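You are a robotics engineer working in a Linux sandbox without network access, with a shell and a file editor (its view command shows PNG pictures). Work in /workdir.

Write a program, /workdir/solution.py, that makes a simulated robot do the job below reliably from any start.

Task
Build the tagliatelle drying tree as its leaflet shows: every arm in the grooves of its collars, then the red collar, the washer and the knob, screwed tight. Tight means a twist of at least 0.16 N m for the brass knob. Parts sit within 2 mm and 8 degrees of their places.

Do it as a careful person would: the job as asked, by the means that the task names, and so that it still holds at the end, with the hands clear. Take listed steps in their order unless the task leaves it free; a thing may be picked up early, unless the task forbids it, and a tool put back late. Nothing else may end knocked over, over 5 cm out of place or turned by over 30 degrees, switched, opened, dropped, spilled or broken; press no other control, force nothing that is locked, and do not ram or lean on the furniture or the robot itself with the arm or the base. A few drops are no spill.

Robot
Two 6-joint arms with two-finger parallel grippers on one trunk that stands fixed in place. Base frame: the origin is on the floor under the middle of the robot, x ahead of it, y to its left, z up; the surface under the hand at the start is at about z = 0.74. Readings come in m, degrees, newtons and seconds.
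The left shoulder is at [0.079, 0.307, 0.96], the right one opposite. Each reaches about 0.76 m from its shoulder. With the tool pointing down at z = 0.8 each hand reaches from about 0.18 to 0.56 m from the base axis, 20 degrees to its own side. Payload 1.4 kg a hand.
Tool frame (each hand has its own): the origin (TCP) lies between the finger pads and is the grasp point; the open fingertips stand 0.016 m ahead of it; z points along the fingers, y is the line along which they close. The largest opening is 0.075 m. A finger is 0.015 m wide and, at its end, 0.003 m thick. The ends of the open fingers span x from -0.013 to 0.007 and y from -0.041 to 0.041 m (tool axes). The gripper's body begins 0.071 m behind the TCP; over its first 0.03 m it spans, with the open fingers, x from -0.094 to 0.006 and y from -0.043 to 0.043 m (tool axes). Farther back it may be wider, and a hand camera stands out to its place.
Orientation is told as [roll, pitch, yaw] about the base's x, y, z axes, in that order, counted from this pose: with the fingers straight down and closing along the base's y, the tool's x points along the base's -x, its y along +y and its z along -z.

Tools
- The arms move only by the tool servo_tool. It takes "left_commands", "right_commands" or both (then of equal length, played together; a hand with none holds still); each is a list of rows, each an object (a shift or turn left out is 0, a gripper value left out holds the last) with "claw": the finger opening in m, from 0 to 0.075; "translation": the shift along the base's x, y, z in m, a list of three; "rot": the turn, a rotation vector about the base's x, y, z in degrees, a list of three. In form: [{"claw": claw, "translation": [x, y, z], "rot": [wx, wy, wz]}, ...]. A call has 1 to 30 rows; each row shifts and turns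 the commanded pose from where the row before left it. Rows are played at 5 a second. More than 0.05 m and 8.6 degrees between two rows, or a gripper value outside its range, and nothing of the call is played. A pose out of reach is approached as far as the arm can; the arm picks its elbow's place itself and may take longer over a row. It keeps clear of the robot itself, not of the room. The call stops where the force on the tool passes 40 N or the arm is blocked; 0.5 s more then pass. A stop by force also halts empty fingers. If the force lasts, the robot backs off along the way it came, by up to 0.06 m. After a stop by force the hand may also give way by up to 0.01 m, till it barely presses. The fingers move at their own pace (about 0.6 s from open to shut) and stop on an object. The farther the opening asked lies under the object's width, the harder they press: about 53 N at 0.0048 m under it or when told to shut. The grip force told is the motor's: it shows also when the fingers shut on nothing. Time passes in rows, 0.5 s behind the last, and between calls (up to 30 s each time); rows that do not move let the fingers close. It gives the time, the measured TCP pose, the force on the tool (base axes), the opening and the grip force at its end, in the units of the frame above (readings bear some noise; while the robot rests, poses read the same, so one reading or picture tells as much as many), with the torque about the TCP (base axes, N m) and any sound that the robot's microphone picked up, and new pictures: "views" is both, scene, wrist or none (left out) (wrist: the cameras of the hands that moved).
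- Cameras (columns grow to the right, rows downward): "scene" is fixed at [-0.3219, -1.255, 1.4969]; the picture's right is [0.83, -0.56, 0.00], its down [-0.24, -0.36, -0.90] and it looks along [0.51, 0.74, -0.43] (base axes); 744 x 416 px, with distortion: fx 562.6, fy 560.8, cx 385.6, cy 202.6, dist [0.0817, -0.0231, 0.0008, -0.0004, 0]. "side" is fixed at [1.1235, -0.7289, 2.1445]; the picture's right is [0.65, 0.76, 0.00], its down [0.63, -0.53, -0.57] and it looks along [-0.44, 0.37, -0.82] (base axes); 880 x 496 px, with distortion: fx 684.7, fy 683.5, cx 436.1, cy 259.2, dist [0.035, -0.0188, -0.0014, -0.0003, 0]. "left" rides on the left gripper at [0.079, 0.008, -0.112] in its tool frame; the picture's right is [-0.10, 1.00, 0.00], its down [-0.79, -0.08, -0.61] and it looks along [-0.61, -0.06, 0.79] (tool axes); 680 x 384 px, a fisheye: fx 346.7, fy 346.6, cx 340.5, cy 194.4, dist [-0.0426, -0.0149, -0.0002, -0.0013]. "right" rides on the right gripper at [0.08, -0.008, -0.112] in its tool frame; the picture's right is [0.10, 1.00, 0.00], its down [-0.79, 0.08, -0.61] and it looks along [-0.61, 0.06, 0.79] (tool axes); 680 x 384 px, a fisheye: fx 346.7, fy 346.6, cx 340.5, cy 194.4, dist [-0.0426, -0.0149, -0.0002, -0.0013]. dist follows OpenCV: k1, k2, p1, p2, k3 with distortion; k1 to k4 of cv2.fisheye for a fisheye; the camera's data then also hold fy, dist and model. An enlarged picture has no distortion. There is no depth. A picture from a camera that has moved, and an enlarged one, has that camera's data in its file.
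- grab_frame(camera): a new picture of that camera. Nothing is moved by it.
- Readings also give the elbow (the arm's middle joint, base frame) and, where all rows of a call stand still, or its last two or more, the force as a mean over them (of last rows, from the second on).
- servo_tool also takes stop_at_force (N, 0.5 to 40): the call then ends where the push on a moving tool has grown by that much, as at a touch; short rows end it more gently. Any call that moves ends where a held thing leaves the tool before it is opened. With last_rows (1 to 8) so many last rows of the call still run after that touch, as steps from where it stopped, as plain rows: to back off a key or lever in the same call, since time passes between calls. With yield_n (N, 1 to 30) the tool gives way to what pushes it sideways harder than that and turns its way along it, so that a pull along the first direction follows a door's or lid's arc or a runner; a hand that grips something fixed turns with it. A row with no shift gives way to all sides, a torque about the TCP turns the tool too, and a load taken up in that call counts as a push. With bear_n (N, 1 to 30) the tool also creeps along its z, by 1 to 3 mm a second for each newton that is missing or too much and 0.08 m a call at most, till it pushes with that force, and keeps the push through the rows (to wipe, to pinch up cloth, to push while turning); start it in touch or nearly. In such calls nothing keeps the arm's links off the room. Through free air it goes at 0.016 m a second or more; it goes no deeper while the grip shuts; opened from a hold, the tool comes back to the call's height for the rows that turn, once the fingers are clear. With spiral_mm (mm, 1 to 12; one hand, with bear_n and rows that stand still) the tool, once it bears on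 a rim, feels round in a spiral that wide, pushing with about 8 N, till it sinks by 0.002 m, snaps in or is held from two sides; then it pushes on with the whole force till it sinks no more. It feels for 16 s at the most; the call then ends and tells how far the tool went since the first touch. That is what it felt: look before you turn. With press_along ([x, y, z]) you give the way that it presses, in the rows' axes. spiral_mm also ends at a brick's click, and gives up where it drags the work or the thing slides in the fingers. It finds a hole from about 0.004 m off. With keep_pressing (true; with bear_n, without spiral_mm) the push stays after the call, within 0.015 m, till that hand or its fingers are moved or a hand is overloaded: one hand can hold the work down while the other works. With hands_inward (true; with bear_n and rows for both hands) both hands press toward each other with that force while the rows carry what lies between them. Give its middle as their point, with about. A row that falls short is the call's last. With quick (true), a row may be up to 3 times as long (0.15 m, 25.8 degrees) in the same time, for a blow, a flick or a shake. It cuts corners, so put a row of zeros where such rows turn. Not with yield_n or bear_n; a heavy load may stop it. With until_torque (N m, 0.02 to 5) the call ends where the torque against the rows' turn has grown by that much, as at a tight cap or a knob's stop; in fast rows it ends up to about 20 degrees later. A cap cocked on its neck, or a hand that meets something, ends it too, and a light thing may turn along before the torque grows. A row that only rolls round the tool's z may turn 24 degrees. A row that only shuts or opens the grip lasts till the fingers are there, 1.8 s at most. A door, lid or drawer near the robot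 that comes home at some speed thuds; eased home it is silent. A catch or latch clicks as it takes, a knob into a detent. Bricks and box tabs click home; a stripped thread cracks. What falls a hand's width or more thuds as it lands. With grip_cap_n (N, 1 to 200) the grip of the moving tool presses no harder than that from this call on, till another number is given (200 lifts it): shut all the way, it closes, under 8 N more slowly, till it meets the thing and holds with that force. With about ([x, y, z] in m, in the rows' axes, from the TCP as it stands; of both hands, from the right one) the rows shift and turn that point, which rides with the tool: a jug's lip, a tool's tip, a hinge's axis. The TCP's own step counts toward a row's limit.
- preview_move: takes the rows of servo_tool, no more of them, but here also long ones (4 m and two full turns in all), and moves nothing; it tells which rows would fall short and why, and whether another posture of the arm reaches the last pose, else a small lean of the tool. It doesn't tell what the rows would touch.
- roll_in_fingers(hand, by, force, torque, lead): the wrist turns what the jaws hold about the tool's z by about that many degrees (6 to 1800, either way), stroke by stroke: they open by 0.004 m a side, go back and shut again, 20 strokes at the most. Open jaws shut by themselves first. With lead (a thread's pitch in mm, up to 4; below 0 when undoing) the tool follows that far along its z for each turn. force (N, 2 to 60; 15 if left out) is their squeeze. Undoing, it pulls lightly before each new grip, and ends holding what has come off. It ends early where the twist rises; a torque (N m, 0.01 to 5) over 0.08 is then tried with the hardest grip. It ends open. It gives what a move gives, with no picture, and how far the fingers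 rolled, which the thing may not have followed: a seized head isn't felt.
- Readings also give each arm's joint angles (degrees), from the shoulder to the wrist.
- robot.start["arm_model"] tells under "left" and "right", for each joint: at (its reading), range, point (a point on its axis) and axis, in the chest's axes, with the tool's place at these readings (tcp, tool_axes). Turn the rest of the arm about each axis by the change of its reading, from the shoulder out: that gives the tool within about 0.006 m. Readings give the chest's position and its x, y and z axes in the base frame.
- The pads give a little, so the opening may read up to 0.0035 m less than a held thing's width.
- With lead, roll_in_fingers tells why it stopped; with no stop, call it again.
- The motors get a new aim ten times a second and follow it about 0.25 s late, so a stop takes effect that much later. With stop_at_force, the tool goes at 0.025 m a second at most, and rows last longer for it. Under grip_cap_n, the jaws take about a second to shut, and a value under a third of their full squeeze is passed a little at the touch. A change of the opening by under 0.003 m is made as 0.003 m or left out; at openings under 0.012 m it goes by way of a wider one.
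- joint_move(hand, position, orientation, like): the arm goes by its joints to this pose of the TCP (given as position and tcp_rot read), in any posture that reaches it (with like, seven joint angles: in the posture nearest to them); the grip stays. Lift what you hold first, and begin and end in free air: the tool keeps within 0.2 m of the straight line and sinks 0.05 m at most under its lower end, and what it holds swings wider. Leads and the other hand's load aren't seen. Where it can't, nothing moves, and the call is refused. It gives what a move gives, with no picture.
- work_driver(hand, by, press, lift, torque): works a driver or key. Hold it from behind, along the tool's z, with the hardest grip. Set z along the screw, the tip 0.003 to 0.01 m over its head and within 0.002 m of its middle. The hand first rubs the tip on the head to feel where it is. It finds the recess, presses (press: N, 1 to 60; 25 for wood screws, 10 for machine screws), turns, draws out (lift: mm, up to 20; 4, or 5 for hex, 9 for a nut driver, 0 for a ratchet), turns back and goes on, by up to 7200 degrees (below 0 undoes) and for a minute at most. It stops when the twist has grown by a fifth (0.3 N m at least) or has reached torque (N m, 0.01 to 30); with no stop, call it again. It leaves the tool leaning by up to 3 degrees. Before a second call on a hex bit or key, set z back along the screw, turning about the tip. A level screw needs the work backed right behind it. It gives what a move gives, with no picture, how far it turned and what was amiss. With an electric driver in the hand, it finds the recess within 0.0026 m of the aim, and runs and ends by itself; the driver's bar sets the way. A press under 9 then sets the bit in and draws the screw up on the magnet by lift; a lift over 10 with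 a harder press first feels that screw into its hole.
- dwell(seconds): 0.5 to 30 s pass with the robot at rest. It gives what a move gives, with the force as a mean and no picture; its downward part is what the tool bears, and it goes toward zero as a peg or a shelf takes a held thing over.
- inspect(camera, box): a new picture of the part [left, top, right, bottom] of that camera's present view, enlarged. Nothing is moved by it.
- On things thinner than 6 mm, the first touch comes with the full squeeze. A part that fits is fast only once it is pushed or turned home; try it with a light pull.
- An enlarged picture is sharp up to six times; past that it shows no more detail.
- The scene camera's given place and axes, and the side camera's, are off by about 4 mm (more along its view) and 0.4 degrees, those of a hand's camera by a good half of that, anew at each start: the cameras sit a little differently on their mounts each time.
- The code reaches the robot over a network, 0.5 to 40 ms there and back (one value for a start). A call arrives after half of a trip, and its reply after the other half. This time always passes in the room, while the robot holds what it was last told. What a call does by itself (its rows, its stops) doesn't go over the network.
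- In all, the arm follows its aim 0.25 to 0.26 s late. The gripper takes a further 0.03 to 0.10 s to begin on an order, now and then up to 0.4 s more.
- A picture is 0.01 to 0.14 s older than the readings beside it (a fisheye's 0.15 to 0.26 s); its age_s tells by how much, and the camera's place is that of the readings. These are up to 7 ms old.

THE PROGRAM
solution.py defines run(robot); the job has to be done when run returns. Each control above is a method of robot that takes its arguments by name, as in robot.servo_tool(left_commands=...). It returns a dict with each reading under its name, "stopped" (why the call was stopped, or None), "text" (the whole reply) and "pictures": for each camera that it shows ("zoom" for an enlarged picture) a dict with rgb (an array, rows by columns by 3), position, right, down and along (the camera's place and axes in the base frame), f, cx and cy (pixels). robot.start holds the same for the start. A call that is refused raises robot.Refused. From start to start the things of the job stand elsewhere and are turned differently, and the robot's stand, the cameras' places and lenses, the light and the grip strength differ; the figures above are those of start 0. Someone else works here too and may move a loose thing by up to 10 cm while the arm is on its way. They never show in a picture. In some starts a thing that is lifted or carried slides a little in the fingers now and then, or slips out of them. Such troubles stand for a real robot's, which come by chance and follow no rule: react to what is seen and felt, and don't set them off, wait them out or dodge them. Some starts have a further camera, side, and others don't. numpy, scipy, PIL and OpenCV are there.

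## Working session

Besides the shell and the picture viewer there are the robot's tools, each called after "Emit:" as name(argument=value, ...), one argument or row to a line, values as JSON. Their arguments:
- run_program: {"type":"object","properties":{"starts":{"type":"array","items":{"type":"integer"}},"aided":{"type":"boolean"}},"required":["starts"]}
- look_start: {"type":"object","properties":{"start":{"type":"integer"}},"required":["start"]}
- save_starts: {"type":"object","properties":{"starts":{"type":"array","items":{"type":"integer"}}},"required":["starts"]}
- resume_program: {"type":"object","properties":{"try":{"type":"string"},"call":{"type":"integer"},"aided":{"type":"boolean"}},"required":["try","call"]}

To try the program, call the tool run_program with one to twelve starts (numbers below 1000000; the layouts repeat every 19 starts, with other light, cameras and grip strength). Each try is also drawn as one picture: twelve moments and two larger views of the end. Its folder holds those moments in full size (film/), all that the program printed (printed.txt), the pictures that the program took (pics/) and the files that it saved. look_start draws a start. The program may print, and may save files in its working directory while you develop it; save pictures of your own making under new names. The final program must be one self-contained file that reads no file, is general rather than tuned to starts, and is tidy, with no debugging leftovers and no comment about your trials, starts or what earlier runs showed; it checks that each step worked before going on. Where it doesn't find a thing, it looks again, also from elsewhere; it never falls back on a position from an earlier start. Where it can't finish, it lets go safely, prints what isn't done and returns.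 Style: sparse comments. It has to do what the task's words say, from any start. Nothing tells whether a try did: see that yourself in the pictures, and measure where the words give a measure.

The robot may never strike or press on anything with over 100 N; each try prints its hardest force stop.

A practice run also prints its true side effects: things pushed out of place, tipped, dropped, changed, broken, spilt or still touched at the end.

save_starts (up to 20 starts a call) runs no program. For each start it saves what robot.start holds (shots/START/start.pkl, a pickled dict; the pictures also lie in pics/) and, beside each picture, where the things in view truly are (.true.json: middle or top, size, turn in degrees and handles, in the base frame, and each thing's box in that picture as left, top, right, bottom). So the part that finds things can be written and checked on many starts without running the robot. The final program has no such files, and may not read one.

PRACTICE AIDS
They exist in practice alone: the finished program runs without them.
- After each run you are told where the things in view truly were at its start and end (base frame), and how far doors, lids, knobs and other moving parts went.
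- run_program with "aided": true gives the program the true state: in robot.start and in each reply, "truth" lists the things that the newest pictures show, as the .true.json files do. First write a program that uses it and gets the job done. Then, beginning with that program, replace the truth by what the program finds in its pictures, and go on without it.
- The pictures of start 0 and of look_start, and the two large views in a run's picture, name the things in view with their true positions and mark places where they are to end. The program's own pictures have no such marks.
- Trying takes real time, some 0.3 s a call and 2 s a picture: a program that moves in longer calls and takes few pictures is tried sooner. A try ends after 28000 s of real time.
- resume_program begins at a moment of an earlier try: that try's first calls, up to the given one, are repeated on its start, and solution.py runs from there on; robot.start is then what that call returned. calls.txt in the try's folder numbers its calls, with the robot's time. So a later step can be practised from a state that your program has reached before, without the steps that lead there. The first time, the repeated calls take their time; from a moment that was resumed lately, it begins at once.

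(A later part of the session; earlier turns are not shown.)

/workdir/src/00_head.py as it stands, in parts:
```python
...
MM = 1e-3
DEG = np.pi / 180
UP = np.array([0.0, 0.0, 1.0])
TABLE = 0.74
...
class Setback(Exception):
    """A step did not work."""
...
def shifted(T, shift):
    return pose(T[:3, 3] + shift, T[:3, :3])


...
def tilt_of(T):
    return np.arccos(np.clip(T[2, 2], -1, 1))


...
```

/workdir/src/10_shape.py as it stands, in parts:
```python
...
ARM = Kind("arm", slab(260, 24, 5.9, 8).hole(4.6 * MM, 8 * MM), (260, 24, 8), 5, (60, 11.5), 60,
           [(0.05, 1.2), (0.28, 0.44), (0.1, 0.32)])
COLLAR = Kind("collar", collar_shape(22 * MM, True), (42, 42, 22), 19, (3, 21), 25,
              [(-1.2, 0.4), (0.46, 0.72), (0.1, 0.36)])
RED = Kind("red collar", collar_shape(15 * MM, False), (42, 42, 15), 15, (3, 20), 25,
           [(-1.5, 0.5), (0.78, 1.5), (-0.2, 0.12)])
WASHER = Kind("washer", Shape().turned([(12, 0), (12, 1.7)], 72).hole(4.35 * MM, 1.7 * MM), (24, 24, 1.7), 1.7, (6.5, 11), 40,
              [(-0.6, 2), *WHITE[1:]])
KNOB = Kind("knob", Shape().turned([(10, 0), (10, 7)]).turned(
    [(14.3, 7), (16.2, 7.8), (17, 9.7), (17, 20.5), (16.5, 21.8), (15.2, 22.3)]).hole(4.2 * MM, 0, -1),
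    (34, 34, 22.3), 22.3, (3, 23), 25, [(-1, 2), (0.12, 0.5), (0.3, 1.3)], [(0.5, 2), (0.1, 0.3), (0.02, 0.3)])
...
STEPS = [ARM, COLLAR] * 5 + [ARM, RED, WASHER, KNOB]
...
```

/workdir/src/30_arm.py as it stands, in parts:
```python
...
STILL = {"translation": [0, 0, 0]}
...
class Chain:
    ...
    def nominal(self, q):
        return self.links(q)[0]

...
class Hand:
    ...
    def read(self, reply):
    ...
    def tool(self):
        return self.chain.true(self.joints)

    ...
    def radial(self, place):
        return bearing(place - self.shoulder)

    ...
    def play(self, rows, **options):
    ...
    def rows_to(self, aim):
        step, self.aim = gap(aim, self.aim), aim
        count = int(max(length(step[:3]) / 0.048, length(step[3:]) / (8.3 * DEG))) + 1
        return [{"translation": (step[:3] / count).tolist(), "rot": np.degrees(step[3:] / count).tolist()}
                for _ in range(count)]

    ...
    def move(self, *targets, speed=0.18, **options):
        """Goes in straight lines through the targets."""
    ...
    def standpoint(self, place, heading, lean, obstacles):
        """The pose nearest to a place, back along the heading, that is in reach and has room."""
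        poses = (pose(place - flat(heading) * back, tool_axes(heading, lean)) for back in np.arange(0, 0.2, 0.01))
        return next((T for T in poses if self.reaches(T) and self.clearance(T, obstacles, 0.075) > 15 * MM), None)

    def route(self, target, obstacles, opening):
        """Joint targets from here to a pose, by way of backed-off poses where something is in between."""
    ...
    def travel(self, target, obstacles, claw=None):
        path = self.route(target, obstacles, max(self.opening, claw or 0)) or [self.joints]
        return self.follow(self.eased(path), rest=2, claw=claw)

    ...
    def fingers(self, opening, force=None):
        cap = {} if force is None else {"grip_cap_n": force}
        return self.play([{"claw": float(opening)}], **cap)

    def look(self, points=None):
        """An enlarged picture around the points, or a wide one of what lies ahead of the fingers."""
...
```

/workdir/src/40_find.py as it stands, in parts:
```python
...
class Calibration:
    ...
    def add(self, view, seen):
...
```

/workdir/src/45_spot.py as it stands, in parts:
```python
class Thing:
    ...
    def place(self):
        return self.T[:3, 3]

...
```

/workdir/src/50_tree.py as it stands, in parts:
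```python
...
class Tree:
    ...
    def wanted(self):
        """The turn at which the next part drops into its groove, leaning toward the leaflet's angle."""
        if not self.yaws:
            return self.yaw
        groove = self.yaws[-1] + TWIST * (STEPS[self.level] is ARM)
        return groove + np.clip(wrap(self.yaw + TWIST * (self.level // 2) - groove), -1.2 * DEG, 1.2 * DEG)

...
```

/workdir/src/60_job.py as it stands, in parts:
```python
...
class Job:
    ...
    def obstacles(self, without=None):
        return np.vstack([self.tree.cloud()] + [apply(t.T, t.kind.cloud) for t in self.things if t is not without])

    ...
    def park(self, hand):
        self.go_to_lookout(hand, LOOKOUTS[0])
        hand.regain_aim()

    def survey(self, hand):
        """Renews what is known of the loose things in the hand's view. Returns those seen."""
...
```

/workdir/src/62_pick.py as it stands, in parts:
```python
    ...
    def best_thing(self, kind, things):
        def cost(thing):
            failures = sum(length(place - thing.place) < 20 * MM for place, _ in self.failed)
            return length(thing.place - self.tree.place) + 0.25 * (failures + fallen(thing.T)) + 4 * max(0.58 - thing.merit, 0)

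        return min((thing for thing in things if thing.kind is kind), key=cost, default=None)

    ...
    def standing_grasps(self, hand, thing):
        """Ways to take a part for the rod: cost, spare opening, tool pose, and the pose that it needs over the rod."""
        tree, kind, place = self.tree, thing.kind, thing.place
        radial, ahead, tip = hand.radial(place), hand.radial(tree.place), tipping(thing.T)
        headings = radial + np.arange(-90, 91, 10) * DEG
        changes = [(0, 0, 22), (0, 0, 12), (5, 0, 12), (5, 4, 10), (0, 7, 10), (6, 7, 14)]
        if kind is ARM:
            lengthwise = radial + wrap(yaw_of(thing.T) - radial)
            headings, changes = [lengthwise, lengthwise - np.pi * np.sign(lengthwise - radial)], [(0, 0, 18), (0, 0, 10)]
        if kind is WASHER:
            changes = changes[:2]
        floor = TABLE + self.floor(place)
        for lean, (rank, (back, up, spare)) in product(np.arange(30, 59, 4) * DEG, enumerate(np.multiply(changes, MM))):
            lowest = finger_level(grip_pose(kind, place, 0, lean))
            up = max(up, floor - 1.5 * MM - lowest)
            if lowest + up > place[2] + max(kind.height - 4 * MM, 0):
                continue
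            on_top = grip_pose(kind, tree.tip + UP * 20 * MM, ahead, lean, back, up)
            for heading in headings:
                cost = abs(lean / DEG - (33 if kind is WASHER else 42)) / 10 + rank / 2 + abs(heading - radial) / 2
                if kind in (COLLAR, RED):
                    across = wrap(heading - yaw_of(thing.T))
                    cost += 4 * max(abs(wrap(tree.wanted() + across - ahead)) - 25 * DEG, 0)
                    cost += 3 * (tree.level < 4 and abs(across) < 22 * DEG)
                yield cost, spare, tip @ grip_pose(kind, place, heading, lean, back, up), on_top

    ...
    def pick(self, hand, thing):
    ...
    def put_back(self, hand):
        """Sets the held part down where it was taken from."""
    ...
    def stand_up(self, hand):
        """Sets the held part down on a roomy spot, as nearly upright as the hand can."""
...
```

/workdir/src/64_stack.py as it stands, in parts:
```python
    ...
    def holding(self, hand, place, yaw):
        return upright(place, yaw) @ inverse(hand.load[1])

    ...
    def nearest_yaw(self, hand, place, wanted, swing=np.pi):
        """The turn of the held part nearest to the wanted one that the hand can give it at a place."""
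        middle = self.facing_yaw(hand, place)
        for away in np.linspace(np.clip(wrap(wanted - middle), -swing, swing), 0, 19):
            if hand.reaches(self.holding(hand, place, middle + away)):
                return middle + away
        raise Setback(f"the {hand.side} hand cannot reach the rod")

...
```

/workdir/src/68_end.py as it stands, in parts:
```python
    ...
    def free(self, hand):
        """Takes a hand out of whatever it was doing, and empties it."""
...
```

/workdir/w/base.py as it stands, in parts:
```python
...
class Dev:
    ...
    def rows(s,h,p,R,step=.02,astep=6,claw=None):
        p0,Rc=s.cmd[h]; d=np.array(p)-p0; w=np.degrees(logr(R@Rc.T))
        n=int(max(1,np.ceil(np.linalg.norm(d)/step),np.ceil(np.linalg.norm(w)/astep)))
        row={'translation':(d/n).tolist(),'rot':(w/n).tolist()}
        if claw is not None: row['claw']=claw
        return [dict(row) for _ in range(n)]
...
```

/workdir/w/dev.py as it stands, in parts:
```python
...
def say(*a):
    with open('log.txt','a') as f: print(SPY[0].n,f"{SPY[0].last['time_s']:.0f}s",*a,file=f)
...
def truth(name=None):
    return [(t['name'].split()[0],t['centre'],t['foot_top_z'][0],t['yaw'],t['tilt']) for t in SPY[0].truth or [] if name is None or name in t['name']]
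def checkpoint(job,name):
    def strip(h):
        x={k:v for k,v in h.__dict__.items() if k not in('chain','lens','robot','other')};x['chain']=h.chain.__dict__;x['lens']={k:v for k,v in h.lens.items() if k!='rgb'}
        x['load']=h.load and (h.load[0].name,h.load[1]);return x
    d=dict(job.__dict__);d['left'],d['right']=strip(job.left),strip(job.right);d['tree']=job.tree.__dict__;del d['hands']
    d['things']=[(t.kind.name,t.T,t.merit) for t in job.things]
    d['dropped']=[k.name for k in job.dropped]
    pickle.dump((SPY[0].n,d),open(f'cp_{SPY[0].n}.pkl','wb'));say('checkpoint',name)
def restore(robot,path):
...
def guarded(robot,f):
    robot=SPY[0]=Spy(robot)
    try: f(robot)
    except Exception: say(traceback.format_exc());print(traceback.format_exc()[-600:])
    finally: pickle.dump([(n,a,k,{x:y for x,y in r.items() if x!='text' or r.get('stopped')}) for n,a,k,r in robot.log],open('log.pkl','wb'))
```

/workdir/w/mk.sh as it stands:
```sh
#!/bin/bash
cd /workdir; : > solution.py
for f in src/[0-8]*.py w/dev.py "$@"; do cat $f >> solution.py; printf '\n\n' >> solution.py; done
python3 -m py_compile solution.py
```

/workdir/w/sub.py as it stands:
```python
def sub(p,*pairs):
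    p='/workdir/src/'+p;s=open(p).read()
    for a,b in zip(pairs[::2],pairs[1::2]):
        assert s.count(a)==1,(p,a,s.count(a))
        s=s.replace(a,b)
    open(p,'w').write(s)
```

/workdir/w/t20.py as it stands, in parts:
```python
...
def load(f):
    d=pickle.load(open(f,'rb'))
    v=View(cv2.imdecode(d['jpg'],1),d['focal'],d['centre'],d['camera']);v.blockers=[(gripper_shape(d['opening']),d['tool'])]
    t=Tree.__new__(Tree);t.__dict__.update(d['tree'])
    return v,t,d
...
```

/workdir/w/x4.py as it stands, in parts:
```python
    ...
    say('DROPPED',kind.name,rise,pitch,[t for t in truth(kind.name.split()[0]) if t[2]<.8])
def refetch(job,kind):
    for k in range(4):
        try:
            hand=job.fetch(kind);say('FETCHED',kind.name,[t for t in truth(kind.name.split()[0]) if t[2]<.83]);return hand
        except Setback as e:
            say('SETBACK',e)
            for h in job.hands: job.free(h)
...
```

```bash
cd /workdir; cut -c1-150 runs/039_start29/log.txt | grep -v survey | head -130
```

```text
425 844s grasp [ 0.    0.   42.   56.   12.44]
427 851s close 0.82 [-1.68 -0.34 -0.48 -1.22  4.98 -0.55]
430 856s gripped 0.0331 [ 1.61  1.01  1.7   0.22 -0.31  0.14]
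432 858s load 0.82 [-0.24 -0.13 -0.72  0.02 -0.08  0.05] tilt 1.7 open 0.0331
432 858s FETCHED knob [('brass', [0.381, -0.235, 0.777], 0.765, 96.0, 1)]
438 880s DROPPED knob 0.012 -55 [('brass', [0.488, -0.371, 0.756], 0.745, 71.0, 0)]
439 880s   lying knob 0.96 0.92 ev 72 73 tilt 2 58 [ 492.6  -377.47  756.93] [-0.5   0.69  0.53]
441 889s   lying knob 0.93 0.92 ev 130 126 tilt 3 2 [ 489.85 -376.53  759.12] [-0.04  0.01  1.  ]
441 889s grasp [  0.35 -40.    42.    56.     4.17]
443 898s   lying knob 0.83 0.45 ev 619 -9 tilt 0 46 [ 487.43 -374.08  760.46] [ 0.5  -0.51  0.7 ]
443 898s close 0.83 [-1.71  1.36  1.01  1.4   2.81 -1.89]
446 906s gripped 0.0336 [ 1.67  0.46 -1.6  -0.03 -0.42 -0.25]
448 908s load 0.84 [ 1.34 -0.12 -0.56 -0.35 -0.44  0.49] tilt 1.6 open 0.0336
448 908s FETCHED knob [('brass', [0.483, -0.369, 0.776], 0.764, 71.0, 2)]
448 908s Traceback (most recent call last):
  File "solution.py", line 2155, in guarded
    try: f(robot)
         ~^^^^^^^
  File "solution.py", line 2182, in f
    drop(job,hand,rise,pitch);hand=refetch(job,kind)
    ~~~~^^^^^^^^^^^^^^^^^^^^^
  File "solution.py", line 2162, in drop
    P=next(P for x in (0.5,0.47,0.44) for sw in (0,30,60) for P in [pose([x,-0.355,0.775+rise],tool_axes(hand.radial(np.array([x,-.355,0]))+sw*DEG,lea
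StopIteration
```

```bash
cd /workdir; python3 - <<'E'
s=open('w/x4.py').read()
s=s[s.index("def refetch"):s.index("def run")]+'''
def overturn(job,hand,kind,times):
    global upset
    real=upset;upset=lambda kind,T: np.pi-tilt_of(T)
    job.dropped.add(kind)
    for k in range(times):
        if k:
            t=max((t for t in job.things if t.kind is kind),key=lambda t:t.merit);job.things.remove(t)
            hand.travel(hand.standpoint(t.place+UP*.12,hand.radial(t.place),20*DEG,job.obstacles()),job.obstacles(),.075)
            job.pick(hand,job.best_thing(kind,job.survey(hand)))
        job.stand_up(hand);hand.look();say('OVERTURNED',[t for t in truth(kind.name.split()[0]) if t[2]<.8]);job.failed=[]
    upset=real
def run(robot):
    def f(robot):
        job=restore(robot,'/workdir/runs/035_start29/cp_422.pkl');job.dropped={COLLAR}
        for kind in (KNOB,RED):
            try:
                hand=refetch(job,kind);overturn(job,hand,kind,2);hand=refetch(job,kind);job.put_back(hand)
            except Exception: 
                say(traceback.format_exc())
                for h in job.hands: job.free(h)
        job.dropped=set()
        hand=refetch(job,WASHER)
        hand.move(shifted(hand.tool,[0.07,0,0.01]),rest=2);hand.fingers(.075);hand.load=None;job.dropped.add(WASHER);job.failed=[];job.park(hand)
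        checkpoint(job,'washer down')
        refetch(job,WASHER)
    guarded(robot,f)
'''
open('w/x4.py','w').write(s)
E
w/mk.sh w/x4.py
```

```text
(no output)
```

Emit:
resume_program(
  try="runs/035_start29",
  call=422,
  aided=true,
)

```text
start 29: the program ran to its end; ended at 1405 s after 195 calls; force stops 0; side effects: tree washer is still touched; picture: runs/040_start29/film.png
truly, at the start (base frame, m): marble tree foot middle [0.48, -0.012, 0.876], turned -96.0 degrees; drying arm middle [0.469, 0.373, 0.761], turned -1.0 degrees; drying arm middle [0.468, 0.325, 0.761], turned -1.0 degrees; drying arm middle [0.467, 0.277, 0.761], turned -1.0 degrees; drying arm middle [0.466, 0.229, 0.761], turned -1.0 degrees; drying arm middle [0.465, 0.181, 0.761], turned -1.0 degrees; drying arm middle [0.464, 0.133, 0.761], turned -1.0 degrees; grooved collar middle [0.618, -0.327, 0.751], turned -9.0 degrees; grooved collar middle [0.526, -0.366, 0.756], turned -42.0 degrees; grooved collar middle [0.459, -0.228, 0.756], turned -112.0 degrees; grooved collar middle [0.457, -0.295, 0.756], turned -17.0 degrees; grooved collar middle [0.454, -0.363, 0.756], turned -62.0 degrees; red top collar middle [0.535, -0.214, 0.752], turned 45.0 degrees; wide washer middle [0.385, -0.293, 0.755], turned -92.0 degrees; brass knob middle [0.388, -0.234, 0.756], turned 97.0 degrees; drying arm tray middle [0.467, 0.253, 0.748], turned -91.0 degrees
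truly, at the end (base frame, m): marble tree foot middle [0.48, -0.012, 0.876], turned -96.0 degrees; drying arm middle [0.469, 0.373, 0.761], turned -1.0 degrees; drying arm middle [0.48, -0.011, 0.957], turned 24.0 degrees; drying arm middle [0.481, -0.012, 0.933], turned -6.0 degrees; drying arm middle [0.481, -0.012, 0.909], turned -36.0 degrees; drying arm middle [0.481, -0.012, 0.886], turned -66.0 degrees; drying arm middle [0.48, -0.012, 0.862], turned -95.0 degrees; grooved collar middle [0.481, -0.012, 0.898], turned -51.0 degrees; grooved collar middle [0.48, -0.012, 0.945], turned 9.0 degrees; grooved collar middle [0.452, -0.221, 0.766], turned -113.0 degrees; grooved collar middle [0.48, -0.012, 0.874], turned 99.0 degrees; grooved collar middle [0.481, -0.012, 0.921], turned -20.0 degrees; red top collar middle [0.491, -0.252, 0.752], turned -85.0 degrees; wide washer middle [0.494, -0.291, 0.768], turned -89.0 degrees; brass knob middle [0.426, -0.354, 0.756], turned 96.0 degrees; collar tray middle [0.453, -0.292, 0.748], turned -91.0 degrees
```

```bash
cd /workdir; cut -c1-150 runs/040_start29/log.txt | grep -v "survey\|lying collar" | head -130
```

```text
425 844s grasp [ 0.    0.   42.   56.   12.42]
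427 856s close 0.82 [-1.95 -0.64 -0.51 -1.34  5.25 -0.98]
430 862s gripped 0.0333 [0.53 0.4  0.11 0.09 0.24 0.08]
432 864s load 0.86 [ 0.16 -0.16 -0.52 -0.24 -0.12  0.66] tilt 1.2 open 0.0333
432 864s FETCHED knob [('brass', [0.385, -0.235, 0.779], 0.768, 96.0, 1)]
432 864s stand up [ 0.44 -0.34  0.74] -59.99999999999999 -27.75 69.8510909171123
439 884s OVERTURNED [('brass', [0.45, -0.333, 0.762], 0.738, 25.0, 90)]
441 888s   lying knob 0.49 0.80 ev 8 134 tilt 10 89 [ 454.6  -339.89  760.35] [ 0.41 -0.91  0.02]
441 888s grasp [  1.51 -61.87  52.    56.    12.35]
443 905s   lying knob 0.72 0.72 ev 860 847 tilt 90 90 [ 451.43 -338.75  762.8 ] [ 0.42 -0.91 -0.  ]
443 905s close 0.72 [-2.17  1.    1.12  2.93 -3.12  0.39]
447 914s gripped 0.0328 [-0.39 -0.28  0.1  -0.04  0.45  0.25]
449 916s load 0.87 [ 0.69 -0.03 -0.79  0.04  0.07  0.3 ] tilt 90.2 open 0.0328
449 916s stand up [ 0.44 -0.34  0.74] -59.99999999999999 -27.75 169.73974981303468
456 941s OVERTURNED [('brass', [0.439, -0.335, 0.756], 0.745, 68.0, 180)]
458 946s   lying knob 0.91 0.74 ev 114 149 tilt 3 179 [ 441.5  -338.89  753.76] [ 0.01 -0.01 -1.  ]
458 946s grasp [ 6.95 -0.02 52.   56.   11.05]
460 967s   lying knob 0.70 0.70 ev 559 580 tilt 180 180 [ 439.5  -339.27  754.27] [ 0.   -0.01 -1.  ]
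460 967s close 0.70 [-1.27 -0.41  0.54  0.36  0.32 -1.2 ]
462 974s gripped 0.0328 [ 1.86 -0.5  -0.88 -0.23 -0.19 -0.06]
464 976s load 0.75 [-0.15  0.19 -0.32 -0.05  0.1  -0.75] tilt 179.5 open 0.0328
464 976s stand up [ 0.44 -0.34  0.74] -59.99999999999999 -27.75 100.33147297867652
472 1003s   lying knob 0.50 0.86 ev 12 121 tilt 10 92 [ 446.32 -340.79  757.67] [-0.4   0.92 -0.04]
472 1003s grasp [  1.57 -58.47  52.    56.    13.09]
474 1020s   lying knob 0.90 0.90 ev 605 604 tilt 92 92 [ 442.44 -339.69  762.79] [-0.41  0.91 -0.04]
474 1020s close 0.90 [-1.3   1.19  0.65  0.1  -0.95  0.49]
478 1029s gripped 0.0328 [ 0.95 -0.22  0.25 -0.01 -0.21 -0.11]
480 1031s load 0.94 [ 1.26  0.24 -0.81  0.05  1.26 -0.02] tilt 90.9 open 0.0328
480 1031s stand up [ 0.43 -0.35  0.74] 0.0 -20.5 18.624195201782598
488 1057s   lying knob 0.93 0.93 ev 122 123 tilt 4 3 [ 435.82 -361.17  758.71] [-0.04 -0.    1.  ]
488 1057s grasp [ 0.    0.   42.   56.   15.22]
490 1074s   lying knob 0.84 0.42 ev 622 -70 tilt 1 47 [ 432.27 -361.44  760.01] [ 0.73 -0.06  0.68]
490 1074s close 0.84 [-2.41 -0.5   0.59  0.75  3.77  0.8 ]
493 1082s gripped 0.0325 [ 0.78 -0.16  0.13 -0.3  -0.18 -0.31]
495 1084s load 0.84 [-0.    0.07 -0.37  0.09 -0.15  0.76] tilt 1.2 open 0.0325
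495 1084s FETCHED knob [('brass', [0.43, -0.356, 0.78], 0.768, 97.0, 1)]
502 1097s grasp [ 1.11 70.   42.   64.    3.38]
504 1112s close 0.78 [-0.28 -1.29  0.33  0.11  0.19  1.77]
506 1116s gripped 0.0409 [-1.65  0.54 -3.48 -0.04  0.08 -0.01]
508 1118s load 0.82 [ 1.18  0.06  0.29 -0.03 -0.09  0.73] tilt 0.2 open 0.0409
508 1118s FETCHED red collar [('red', [0.533, -0.214, 0.779], 0.772, 46.0, 0)]
508 1118s stand up [ 0.4  -0.23  0.74] 0.0 -20.5 62.38373742007779
515 1138s OVERTURNED [('red', [0.368, -0.247, 0.752], 0.745, -3.0, 0)]
517 1146s   lying red collar 0.79 0.79 ev 256 255 tilt 1 1 [ 370.5  -250.47  752.  ] [-0.    0.01  1.  ]
517 1146s   lying knob 0.97 0.88 ev 137 115 tilt 2 79 [ 432.54 -361.13  758.79] [-0.82  0.54  0.19]
517 1146s grasp [  0.59 -10.    42.    54.     4.26]
519 1169s   lying red collar 0.78 0.77 ev 867 839 tilt 0 0 [ 370.29 -250.46  752.32] [-0.  0.  1.]
519 1169s close 0.78 [ 0.06  0.08 -0.37  0.25 -0.01  0.57]
522 1178s gripped 0.0409 [ 1.18 -0.42  0.87  0.07 -0.2   0.02]
524 1180s load 0.84 [-0.14 -0.   -0.13 -0.13 -0.03 -0.31] tilt 0.6 open 0.0409
524 1180s stand up [ 0.49 -0.31  0.74] -59.99999999999999 -20.5 62.51956015314561
531 1200s OVERTURNED [('red', [0.469, -0.281, 0.752], 0.745, -68.0, 0)]
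533 1205s   lying red collar 0.78 0.78 ev 241 242 tilt 1 2 [ 471.28 -285.81  753.37] [0.   0.03 1.  ]
533 1205s   lying knob 0.88 0.80 ev 165 146 tilt 2 68 [ 436.47 -364.98  750.98] [-0.72  0.58  0.37]
533 1205s grasp [ 0.44 50.   42.   64.    5.12]
535 1227s   lying red collar 0.80 0.80 ev 961 957 tilt 0 0 [ 470.71 -286.55  751.78] [-0.    0.01  1.  ]
535 1227s close 0.80 [-0.77 -0.71 -1.14  0.63  1.01 92.29]
535 1227s grasp [  0.44 -50.    42.    64.     6.34]
537 1238s   lying red collar 0.68 0.68 ev 606 606 tilt 0 0 [ 471.36 -285.13  752.9 ] [-0.    0.01  1.  ]
537 1238s close 0.68 [-0.07  0.65 -0.03 -0.14 -0.18  0.45]
539 1246s gripped 0.0409 [-0.91  0.77 -1.4   0.14  0.02  0.3 ]
541 1248s load 0.85 [ 0.58  0.04  0.03 -0.17 -0.03 -0.2 ] tilt 0.6 open 0.0409
541 1248s FETCHED red collar [('red', [0.473, -0.28, 0.781], 0.773, -68.0, 0)]
548 1259s grasp [ 0.1   0.   34.   46.   25.73]
550 1265s close 0.79 [ 0.08  0.29  0.34 -0.5  -0.14  0.4 ]
552 1270s gripped 0.0229 [-1.77 -0.25 -1.28  0.1   0.28 -0.1 ]
554 1272s load 0.90 [-0.59  0.09 -0.3   0.17  0.05  0.31] tilt 0.6 open 0.0229
554 1272s FETCHED washer [('wide', [0.388, -0.294, 0.783], 0.782, -92.0, 0)]
557 1278s checkpoint washer down
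558 1278s   lying washer 0.83 0.83 ev 68 68 tilt 1 1 [ 457.01 -297.41  761.26] [-0.01 -0.    1.  ]
558 1278s   lying washer 0.33 0.33 ev -29 -29 tilt 0 0 [ 398.24 -292.05  729.27] [-0. -0.  1.]
560 1285s   lying washer 0.83 0.83 ev 117 117 tilt 0 0 [ 457.5  -296.96  762.08] [-0. -0.  1.]
560 1285s grasp [  5.69 -50.    34.    46.    -0.86]
562 1300s   lying washer 0.85 0.85 ev 690 690 tilt 1 1 [ 457.6  -297.41  760.85] [-0.    0.01  1.  ]
562 1300s close 0.85 [-4.1  -0.85  5.97 -0.53  0.01 -0.01]
566 1306s gripped 0.0 [ 7.55  0.72  5.84 -0.13 -2.   -0.12]
567 1307s SETBACK the washer was not gripped
574 1315s   lying washer 0.69 0.69 ev 64 64 tilt 0 0 [ 482.52 -310.93  748.61] [-0.01  0.    1.  ]
574 1315s grasp [ 0.36 30.   34.   46.    4.32]
576 1323s   lying washer 0.64 0.64 ev 305 305 tilt 1 1 [ 484.17 -311.45  746.73] [-0.01  0.01  1.  ]
576 1323s close 0.64 [ 5.83 -0.69 -8.19 -0.41  0.03  0.12]
580 1329s gripped 0.0212 [ 8.12 -0.14  4.79  0.21 -2.18  0.1 ]
581 1331s   [stop stopped in row 3 (right hand): the held thing left the tool; the commanded pose is now the measured one ]
581 1331s SETBACK the right hand fell short: stopped in row 3 (right hand): the held thing left the tool; the commanded pose is now the measured one
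594 1355s   lying washer 0.80 0.80 ev 52 52 tilt 0 0 [ 507.63 -308.61  744.98] [-0. -0.  1.]
596 1362s   lying washer 0.77 0.77 ev 95 95 tilt 1 1 [ 506.91 -308.14  746.78] [-0.01 -0.    1.  ]
596 1362s grasp [ 0.89 90.   34.   46.    4.73]
598 1372s   lying washer 0.84 0.84 ev 659 659 tilt 0 0 [ 505.06 -308.57  746.64] [0. 0. 1.]
598 1372s close 0.84 [-2.32 -0.45  0.67 -0.04  0.65 -0.17]
601 1378s gripped 0.0 [ 2.14  0.25  2.62  0.25 -0.28 -0.16]
602 1379s SETBACK the washer was not gripped
609 1389s   lying washer 0.71 0.71 ev 86 86 tilt 0 0 [ 495.54 -293.65  747.68] [-0. -0.  1.]
609 1389s grasp [ 0.88 70.   34.   46.    3.71]
611 1397s   lying washer 0.82 0.82 ev 636 636 tilt 0 0 [ 495.29 -294.33  746.25] [-0.  0.  1.]
611 1397s close 0.82 [-1.17 -0.89  0.36 -0.25 -0.07  0.42]
615 1403s gripped 0.0209 [ 1.81  1.63  2.5   0.58 -0.45  0.09]
617 1404s load 0.95 [ 2.22 -0.05  0.39 -1.43  0.24  0.65] tilt 2.2 open 0.0209
617 1404s FETCHED washer [('wide', [0.494, -0.291, 0.768], 0.767, -89.0, 2)]
```

```bash
cd /workdir; python3 - <<'E'
import sys; sys.path.insert(0,'w')
from sub import sub
sub('62_pick.py',
'''        if kind is WASHER:
            changes = changes[:2]
        floor = TABLE + self.floor(place)
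''','''        floor = TABLE + self.floor(place)
        if kind is WASHER:
            changes = [(-2.5 * (place[2] < floor + 4 * MM), 0, spare) for spare in (22, 12)]
''')
E
cat > w/x5.py <<'E'
_thread,_knob=Job.thread,Job.start_knob
DONE=set()
def letfall(job,hand):
    lv=job.tree.level
    rng=np.random.default_rng([lv,int(job.tree.place[0]*1e5)])
    if lv in DONE or rng.random()>{ARM:.15,COLLAR:.45,RED:.8,WASHER:.7,KNOB:.8}[STEPS[lv]]: return
    DONE.add(lv)
    yaw=job.nearest_yaw(hand,job.tree.tip+UP*.02,job.tree.wanted(),20*DEG)
    path=hand.route(job.holding(hand,job.tree.tip+UP*.02,yaw),job.obstacles(),hand.opening)
    n=int(rng.integers(3,7));rows=[]
    for q in path[:n+1]: rows+=hand.rows_to(hand.chain.nominal(q))
    rows[max(len(rows)-2,0)]['claw']=hand.load[0].width+.012
    hand.play(rows+[STILL]*3);hand.look();say('DEVDROP',lv,STEPS[lv].name,n,hand.tool[:3,3],[t for t in truth(STEPS[lv].name.split()[0]) if t[4]>3 or STEPS[lv] not in (ARM,COLLAR)])
    raise Setback('dev drop')
def thread(job,hand): letfall(job,hand);_thread(job,hand)
def start_knob(job,hand): letfall(job,hand);_knob(job,hand)
Job.thread,Job.start_knob=thread,start_knob
def run(robot): guarded(robot,_run)
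E
w/mk.sh w/x5.py
```

```text
(no output)
```

Emit:
run_program(
  starts=[32,29,35,39,41,42],
  aided=true,
)

```text
start 32: the program ran to its end; ended at 1915 s after 806 calls; force stops 0; side effects: none; picture: runs/041_start32/film.png
truly, at the start (base frame, m): marble tree foot middle [0.55, -0.03, 0.876], turned -87.0 degrees; drying arm middle [0.537, 0.369, 0.761], turned 2.0 degrees; drying arm middle [0.538, 0.321, 0.761], turned 2.0 degrees; drying arm middle [0.539, 0.273, 0.761], turned 2.0 degrees; drying arm middle [0.541, 0.225, 0.761], turned 2.0 degrees; drying arm middle [0.542, 0.177, 0.761], turned 2.0 degrees; drying arm middle [0.544, 0.129, 0.761], turned 2.0 degrees; grooved collar middle [0.692, -0.384, 0.751], turned 103.0 degrees; grooved collar middle [0.704, -0.286, 0.751], turned -16.0 degrees; grooved collar middle [0.423, -0.202, 0.756], turned -35.0 degrees; grooved collar middle [0.5, -0.223, 0.756], turned -58.0 degrees; grooved collar middle [0.504, -0.327, 0.756], turned -113.0 degrees; red top collar middle [0.609, -0.205, 0.752], turned 40.0 degrees; wide washer middle [0.443, -0.285, 0.755], turned -90.0 degrees; brass knob middle [0.383, -0.272, 0.753], turned -23.0 degrees; collar tray middle [0.515, -0.285, 0.748], turned -90.0 degrees
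truly, at the end (base frame, m): marble tree foot middle [0.515, -0.048, 0.876], turned -86.0 degrees; drying arm middle [0.515, -0.048, 0.981], turned 64.0 degrees; drying arm middle [0.515, -0.048, 0.957], turned 34.0 degrees; drying arm middle [0.515, -0.048, 0.933], turned 5.0 degrees; drying arm middle [0.515, -0.049, 0.886], turned -56.0 degrees; drying arm middle [0.515, -0.049, 0.909], turned -27.0 degrees; drying arm middle [0.514, -0.048, 0.862], turned -85.0 degrees; grooved collar middle [0.515, -0.048, 0.945], turned 19.0 degrees; grooved collar middle [0.515, -0.049, 0.921], turned -10.0 degrees; grooved collar middle [0.515, -0.048, 0.874], turned -70.0 degrees; grooved collar middle [0.515, -0.048, 0.969], turned 50.0 degrees; grooved collar middle [0.514, -0.048, 0.898], turned -41.0 degrees; red top collar middle [0.515, -0.048, 0.99], turned 65.0 degrees; wide washer middle [0.415, -0.279, 0.746], turned -27.0 degrees; brass knob middle [0.383, -0.272, 0.753], turned -23.0 degrees; collar tray middle [0.515, -0.285, 0.748], turned -90.0 degrees
Not finished: the washer is not where it was. Not yet in place: washer, knob.

start 29: the program ran to its end; ended at 2429 s after 1096 calls; force stops 0; side effects: none; picture: runs/041_start29/film.png
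truly, at the start (base frame, m): marble tree foot middle [0.48, -0.012, 0.876], turned -96.0 degrees; drying arm middle [0.469, 0.373, 0.761], turned -1.0 degrees; drying arm middle [0.468, 0.325, 0.761], turned -1.0 degrees; drying arm middle [0.467, 0.277, 0.761], turned -1.0 degrees; drying arm middle [0.466, 0.229, 0.761], turned -1.0 degrees; drying arm middle [0.465, 0.181, 0.761], turned -1.0 degrees; drying arm middle [0.464, 0.133, 0.761], turned -1.0 degrees; grooved collar middle [0.618, -0.327, 0.751], turned -9.0 degrees; grooved collar middle [0.526, -0.366, 0.756], turned -42.0 degrees; grooved collar middle [0.459, -0.228, 0.756], turned -112.0 degrees; grooved collar middle [0.457, -0.295, 0.756], turned -17.0 degrees; grooved collar middle [0.454, -0.363, 0.756], turned -62.0 degrees; red top collar middle [0.535, -0.214, 0.752], turned 45.0 degrees; wide washer middle [0.385, -0.293, 0.755], turned -92.0 degrees; brass knob middle [0.388, -0.234, 0.756], turned 97.0 degrees; drying arm tray middle [0.467, 0.253, 0.748], turned -91.0 degrees
truly, at the end (base frame, m): marble tree foot middle [0.481, -0.012, 0.876], turned -96.0 degrees; drying arm middle [0.481, -0.012, 0.981], turned 59.0 degrees; drying arm middle [0.481, -0.012, 0.957], turned 27.0 degrees; drying arm middle [0.481, -0.012, 0.933], turned -5.0 degrees; drying arm middle [0.481, -0.012, 0.909], turned -35.0 degrees; drying arm middle [0.481, -0.013, 0.886], turned -66.0 degrees; drying arm middle [0.481, -0.012, 0.862], turned -95.0 degrees; grooved collar middle [0.481, -0.012, 0.921], turned -21.0 degrees; grooved collar middle [0.481, -0.012, 0.945], turned 11.0 degrees; grooved collar middle [0.481, -0.012, 0.898], turned -50.0 degrees; grooved collar middle [0.481, -0.013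, 0.874], turned 100.0 degrees; grooved collar middle [0.481, -0.012, 0.969], turned 43.0 degrees; red top collar middle [0.481, -0.012, 0.99], turned 59.0 degrees; wide washer middle [0.48, -0.012, 0.998], turned -78.0 degrees; brass knob middle [0.481, -0.012, 1.01], turned 154.0 degrees; collar tray middle [0.463, -0.294, 0.748], turned -92.0 degrees
The tree is built and its knob is tight.

start 35: the program ran to its end; ended at 1960 s after 827 calls; force stops 0; side effects: none; picture: runs/041_start35/film.png
truly, at the start (base frame, m): marble tree foot middle [0.509, -0.025, 0.876], turned 109.0 degrees; drying arm middle [0.54, 0.37, 0.761], turned 0.0 degrees; drying arm middle [0.54, 0.322, 0.761], turned 0.0 degrees; drying arm middle [0.54, 0.274, 0.761], turned 0.0 degrees; drying arm middle [0.54, 0.226, 0.761], turned 0.0 degrees; drying arm middle [0.54, 0.178, 0.761], turned 0.0 degrees; drying arm middle [0.54, 0.13, 0.761], turned 0.0 degrees; grooved collar middle [0.597, -0.336, 0.756], turned -165.0 degrees; grooved collar middle [0.579, -0.432, 0.751], turned 157.0 degrees; grooved collar middle [0.451, -0.2, 0.756], turned 157.0 degrees; grooved collar middle [0.523, -0.249, 0.756], turned -85.0 degrees; grooved collar middle [0.506, -0.337, 0.756], turned -139.0 degrees; red top collar middle [0.587, -0.217, 0.752], turned -70.0 degrees; wide washer middle [0.443, -0.285, 0.755], turned -90.0 degrees; brass knob middle [0.427, -0.334, 0.756], turned -163.0 degrees; drying arm tray middle [0.54, 0.25, 0.748], turned -90.0 degrees
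truly, at the end (base frame, m): marble tree foot middle [0.509, -0.025, 0.876], turned 109.0 degrees; drying arm middle [0.51, -0.025, 0.957], turned 50.0 degrees; drying arm middle [0.509, -0.025, 0.981], turned 79.0 degrees; drying arm middle [0.51, -0.025, 0.933], turned 19.0 degrees; drying arm middle [0.51, -0.026, 0.909], turned -10.0 degrees; drying arm middle [0.51, -0.025, 0.886], turned -41.0 degrees; drying arm middle [0.51, -0.026, 0.862], turned -71.0 degrees; grooved collar middle [0.51, -0.026, 0.921], turned -176.0 degrees; grooved collar middle [0.51, -0.025, 0.969], turned -116.0 degrees; grooved collar middle [0.51, -0.025, 0.874], turned 123.0 degrees; grooved collar middle [0.51, -0.026, 0.945], turned -146.0 degrees; grooved collar middle [0.51, -0.026, 0.898], turned -26.0 degrees; red top collar middle [0.509, -0.026, 0.99], turned -101.0 degrees; wide washer middle [0.422, -0.294, 0.746], turned -13.0 degrees; brass knob middle [0.427, -0.333, 0.756], turned -163.0 degrees; collar tray middle [0.515, -0.285, 0.748], turned -90.0 degrees
Not finished: the washer is not where it was. Not yet in place: washer, knob.

start 39: the program ran to its end; ended at 1595 s after 687 calls; force stops 0; side effects: none; picture: runs/041_start39/film.png
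truly, at the start (base frame, m): marble tree foot middle [0.473, -0.089, 0.876], turned 173.0 degrees; drying arm middle [0.537, 0.307, 0.761], turned 1.0 degrees; drying arm middle [0.538, 0.259, 0.761], turned 1.0 degrees; drying arm middle [0.539, 0.211, 0.761], turned 1.0 degrees; drying arm middle [0.54, 0.164, 0.761], turned 1.0 degrees; drying arm middle [0.541, 0.116, 0.761], turned 1.0 degrees; drying arm middle [0.541, 0.068, 0.761], turned 1.0 degrees; grooved collar middle [0.596, -0.333, 0.756], turned 49.0 degrees; grooved collar middle [0.67, -0.453, 0.751], turned 15.0 degrees; grooved collar middle [0.44, -0.255, 0.756], turned 93.0 degrees; grooved collar middle [0.51, -0.329, 0.756], turned -15.0 degrees; grooved collar middle [0.494, -0.393, 0.756], turned 7.0 degrees; red top collar middle [0.535, -0.246, 0.752], turned 21.0 degrees; wide washer middle [0.438, -0.33, 0.755], turned -90.0 degrees; brass knob middle [0.487, -0.501, 0.751], turned -52.0 degrees; collar tray middle [0.51, -0.329, 0.748], turned -90.0 degrees
truly, at the end (base frame, m): marble tree foot middle [0.473, -0.089, 0.876], turned 173.0 degrees; drying arm middle [0.474, -0.09, 0.981], turned -37.0 degrees; drying arm middle [0.474, -0.089, 0.933], turned -97.0 degrees; drying arm middle [0.474, -0.09, 0.957], turned -68.0 degrees; drying arm middle [0.474, -0.089, 0.909], turned 54.0 degrees; drying arm middle [0.474, -0.089, 0.862], turned -6.0 degrees; drying arm middle [0.474, -0.089, 0.886], turned 23.0 degrees; grooved collar middle [0.474, -0.089, 0.921], turned 69.0 degrees; grooved collar middle [0.474, -0.089, 0.945], turned 98.0 degrees; grooved collar middle [0.474, -0.089, 0.874], turned -172.0 degrees; grooved collar middle [0.474, -0.089, 0.898], turned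 39.0 degrees; grooved collar middle [0.474, -0.09, 0.969], turned -52.0 degrees; red top collar middle [0.474, -0.089, 0.99], turned -36.0 degrees; wide washer middle [0.403, -0.337, 0.75], turned -156.0 degrees; brass knob middle [0.487, -0.501, 0.751], turned -52.0 degrees; collar tray middle [0.51, -0.329, 0.748], turned -90.0 degrees
Not finished: no washer was found. Not yet in place: washer, knob.

start 41: the program ran to its end; ended at 2211 s after 987 calls; force stops 0; side effects: none; picture: runs/041_start41/film.png
truly, at the start (base frame, m): marble tree foot middle [0.567, -0.12, 0.876], turned 91.0 degrees; drying arm middle [0.477, 0.259, 0.761], turned 0.0 degrees; drying arm middle [0.477, 0.211, 0.761], turned 0.0 degrees; drying arm middle [0.476, 0.163, 0.761], turned 0.0 degrees; drying arm middle [0.476, 0.115, 0.761], turned 0.0 degrees; drying arm middle [0.476, 0.067, 0.761], turned 0.0 degrees; drying arm middle [0.475, 0.019, 0.761], turned 0.0 degrees; grooved collar middle [0.613, -0.419, 0.751], turned 158.0 degrees; grooved collar middle [0.542, -0.54, 0.751], turned 100.0 degrees; grooved collar middle [0.394, -0.311, 0.756], turned -94.0 degrees; grooved collar middle [0.45, -0.371, 0.756], turned -20.0 degrees; grooved collar middle [0.443, -0.439, 0.756], turned -65.0 degrees; red top collar middle [0.528, -0.31, 0.752], turned -75.0 degrees; wide washer middle [0.378, -0.364, 0.755], turned -95.0 degrees; brass knob middle [0.372, -0.426, 0.756], turned -95.0 degrees; collar tray middle [0.45, -0.371, 0.748], turned -95.0 degrees
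truly, at the end (base frame, m): marble tree foot middle [0.465, -0.138, 0.876], turned 93.0 degrees; drying arm middle [0.465, -0.139, 0.981], turned 65.0 degrees; drying arm middle [0.466, -0.138, 0.957], turned 33.0 degrees; drying arm middle [0.465, -0.139, 0.886], turned -60.0 degrees; drying arm middle [0.465, -0.139, 0.862], turned -89.0 degrees; drying arm middle [0.465, -0.139, 0.909], turned -29.0 degrees; drying arm middle [0.466, -0.139, 0.933], turned 2.0 degrees; grooved collar middle [0.466, -0.139, 0.945], turned -162.0 degrees; grooved collar middle [0.465, -0.139, 0.969], turned -131.0 degrees; grooved collar middle [0.465, -0.139, 0.898], turned -45.0 degrees; grooved collar middle [0.465, -0.139, 0.874], turned -75.0 degrees; grooved collar middle [0.465, -0.139, 0.921], turned -14.0 degrees; red top collar middle [0.465, -0.139, 0.99], turned -115.0 degrees; wide washer middle [0.465, -0.139, 0.998], turned 133.0 degrees; brass knob middle [0.465, -0.138, 1.01], turned 60.0 degrees; collar tray middle [0.453, -0.372, 0.748], turned -96.0 degrees
The tree is built and its knob is tight.

start 42: the program ran to its end; ended at 1754 s after 722 calls; force stops 0; side effects: tree knob on the floor; picture: runs/041_start42/film.png
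truly, at the start (base frame, m): marble tree foot middle [0.512, -0.004, 0.876], turned -178.0 degrees; drying arm middle [0.552, 0.421, 0.761], turned 1.0 degrees; drying arm middle [0.554, 0.373, 0.761], turned 1.0 degrees; drying arm middle [0.555, 0.325, 0.761], turned 1.0 degrees; drying arm middle [0.556, 0.278, 0.761], turned 1.0 degrees; drying arm middle [0.557, 0.23, 0.761], turned 1.0 degrees; drying arm middle [0.558, 0.182, 0.761], turned 1.0 degrees; grooved collar middle [0.692, -0.23, 0.751], turned 116.0 degrees; grooved collar middle [0.69, -0.358, 0.751], turned -165.0 degrees; grooved collar middle [0.572, -0.209, 0.756], turned 179.0 degrees; grooved collar middle [0.501, -0.265, 0.756], turned -10.0 degrees; grooved collar middle [0.507, -0.333, 0.756], turned -55.0 degrees; red top collar middle [0.416, -0.211, 0.752], turned 129.0 degrees; wide washer middle [0.429, -0.272, 0.755], turned -85.0 degrees; brass knob middle [0.407, -0.326, 0.756], turned 93.0 degrees; collar tray middle [0.501, -0.265, 0.748], turned -85.0 degrees
truly, at the end (base frame, m): marble tree foot middle [0.498, -0.013, 0.876], turned -178.0 degrees; drying arm middle [0.498, -0.013, 0.981], turned -27.0 degrees; drying arm middle [0.498, -0.013, 0.933], turned -86.0 degrees; drying arm middle [0.498, -0.014, 0.957], turned -57.0 degrees; drying arm middle [0.498, -0.013, 0.909], turned 62.0 degrees; drying arm middle [0.498, -0.013, 0.862], turned 3.0 degrees; drying arm middle [0.498, -0.013, 0.886], turned 33.0 degrees; grooved collar middle [0.498, -0.013, 0.921], turned 78.0 degrees; grooved collar middle [0.498, -0.013, 0.969], turned 137.0 degrees; grooved collar middle [0.498, -0.014, 0.898], turned -133.0 degrees; grooved collar middle [0.498, -0.013, 0.874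], turned 17.0 degrees; grooved collar middle [0.497, -0.013, 0.945], turned -72.0 degrees; red top collar middle [0.498, -0.013, 0.99], turned 153.0 degrees; wide washer middle [0.498, -0.013, 0.998], turned -81.0 degrees; brass knob middle [0.134, -0.247, 0.013], turned 129.0 degrees; collar tray middle [0.501, -0.265, 0.748], turned -85.0 degrees
Not finished: no knob was found. Not yet in place: knob.
```

```bash
cd /workdir; for s in 32 29 35 39 41 42; do echo "== $s"; grep "DEVDROP\|SETBACK\|stand up\|Traceback" runs/041_start$s/log.txt | grep -v "dev drop" | cut -c1-165 | awk '{k=$3$4$5$6$7$8; if(k==p){n++}else{if(n)print "   x"n; n=0; print}; p=k} END{if(n)print "   x"n}' | head -24; done
```

```text
== 32
104 229s DEVDROP 1 collar 4 [ 0.47 -0.25  0.85] []
190 468s DEVDROP 3 collar 3 [ 0.5  -0.24  0.84] []
277 711s SETBACK the collar is not where it was
296 765s DEVDROP 5 collar 5 [ 0.66 -0.23  0.9 ] [('grooved', [0.616, -0.304, 0.759], 0.742, 10.0, 164)]
496 1231s DEVDROP 10 arm 4 [0.48 0.38 0.86] []
570 1439s DEVDROP 11 red collar 4 [ 0.56 -0.29  0.81] [('red', [0.586, -0.258, 0.753], 0.745, 40.0, 0)]
626 1582s DEVDROP 12 washer 6 [ 0.44 -0.28  0.9 ] [('wide', [0.415, -0.279, 0.746], 0.745, -27.0, 0)]
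644 1622s SETBACK the washer is not where it was
   x12
== 29
95 205s DEVDROP 1 collar 3 [ 0.46 -0.23  0.83] []
323 757s DEVDROP 7 collar 4 [ 0.48 -0.33  0.85] []
445 1034s DEVDROP 10 arm 5 [0.41 0.37 0.89] []
517 1209s DEVDROP 11 red collar 3 [ 0.53 -0.23  0.87] [('red', [0.541, -0.225, 0.752], 0.745, 45.0, 0)]
570 1335s DEVDROP 12 washer 3 [ 0.37 -0.29  0.82] [('wide', [0.405, -0.303, 0.746], 0.745, -114.0, 0)]
631 1461s DEVDROP 13 knob 4 [ 0.36 -0.24  0.83] [('brass', [0.334, -0.238, 0.758], 0.738, 86.0, 141)]
659 1539s stand up [ 0.43 -0.25  0.74] -59.99999999999999 -35.0 4.28916089694749
   x1
674 1590s SETBACK the right hand fell short: stopped in row 5 (right hand): the held thing left the tool; the commanded pose is now the measured one
704 1661s stand up [ 0.43 -0.25  0.74] -59.99999999999999 -35.0 93.42092040168181
721 1718s SETBACK the knob was not gripped
740 1761s stand up [ 0.43 -0.28  0.76] 0.0 52.0 17.69470283919714
775 1846s SETBACK the right hand cannot reach [ 0.48 -0.01  1.04]
== 35
182 378s DEVDROP 3 collar 3 [ 0.53 -0.24  0.86] []
280 624s DEVDROP 5 collar 5 [ 0.49 -0.24  0.84] []
366 842s DEVDROP 7 collar 6 [ 0.6  -0.3   0.89] [('grooved', [0.625, -0.36, 0.759], 0.744, -63.0, 9)]
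422 973s DEVDROP 8 arm 6 [0.52 0.2  0.88] []
488 1144s DEVDROP 9 collar 6 [ 0.61 -0.25  0.89] [('grooved', [0.7, -0.246, 0.761], 0.738, 49.0, 90)]
513 1252s stand up [ 0.47 -0.22  0.74] -59.99999999999999 -35.0 4.297270896329694
647 1570s DEVDROP 12 washer 5 [ 0.44 -0.28  0.89] [('wide', [0.422, -0.294, 0.746], 0.745, -13.0, 0)]
665 1612s SETBACK the washer is not where it was
   x12
== 39
60 125s DEVDROP 0 arm 6 [0.48 0.06 0.92] []
305 673s DEVDROP 6 arm 6 [0.48 0.2  0.92] []
368 825s DEVDROP 7 collar 6 [ 0.5  -0.37  0.91] []
451 1041s DEVDROP 9 collar 6 [ 0.44 -0.44  0.91] [('grooved', [0.472, -0.364, 0.756], 0.745, 3.0, 180)]
539 1254s DEVDROP 11 red collar 3 [ 0.48 -0.32  0.8 ] [('red', [0.517, -0.279, 0.753], 0.745, 30.0, 0)]
599 1397s DEVDROP 12 washer 3 [ 0.43 -0.33  0.84] [('wide', [0.403, -0.337, 0.75], 0.743, -156.0, 160)]
643 1495s SETBACK no washer was found
   x1
== 41
112 243s DEVDROP 1 collar 3 [ 0.39 -0.31  0.83] []
176 433s DEVDROP 2 arm 4 [0.38 0.05 0.83] []
198 500s SETBACK the arm was not gripped
   x1
586 1409s DEVDROP 11 red collar 5 [ 0.46 -0.34  0.89] [('red', [0.513, -0.333, 0.753], 0.745, -69.0, 0)]
656 1586s DEVDROP 12 washer 4 [ 0.38 -0.36  0.85] [('wide', [0.404, -0.372, 0.746], 0.745, 113.0, 180)]
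712 1702s DEVDROP 13 knob 3 [ 0.37 -0.42  0.83] [('brass', [0.366, -0.423, 0.756], 0.745, -95.0, 0)]
== 42
69 144s DEVDROP 0 arm 5 [0.5  0.18 0.9 ] []
124 266s DEVDROP 1 collar 4 [ 0.57 -0.21  0.89] []
313 740s DEVDROP 6 arm 6 [0.54 0.24 0.91] []
439 1038s DEVDROP 9 collar 4 [ 0.66 -0.26  0.89] [('grooved', [0.662, -0.369, 0.751], 0.74, 121.0, 180)]
530 1277s DEVDROP 11 red collar 6 [ 0.38 -0.22  0.85] [('red', [0.42, -0.208, 0.752], 0.745, 125.0, 0)]
589 1424s DEVDROP 12 washer 6 [ 0.45 -0.23  0.93] [('wide', [0.53, -0.275, 0.746], 0.745, -110.0, 180)]
649 1537s DEVDROP 13 knob 5 [ 0.4  -0.33  0.87] [('brass', [0.122, -0.299, 0.022], 0.008, 175.0, 6)]
685 1637s SETBACK no knob was found
   x1
```

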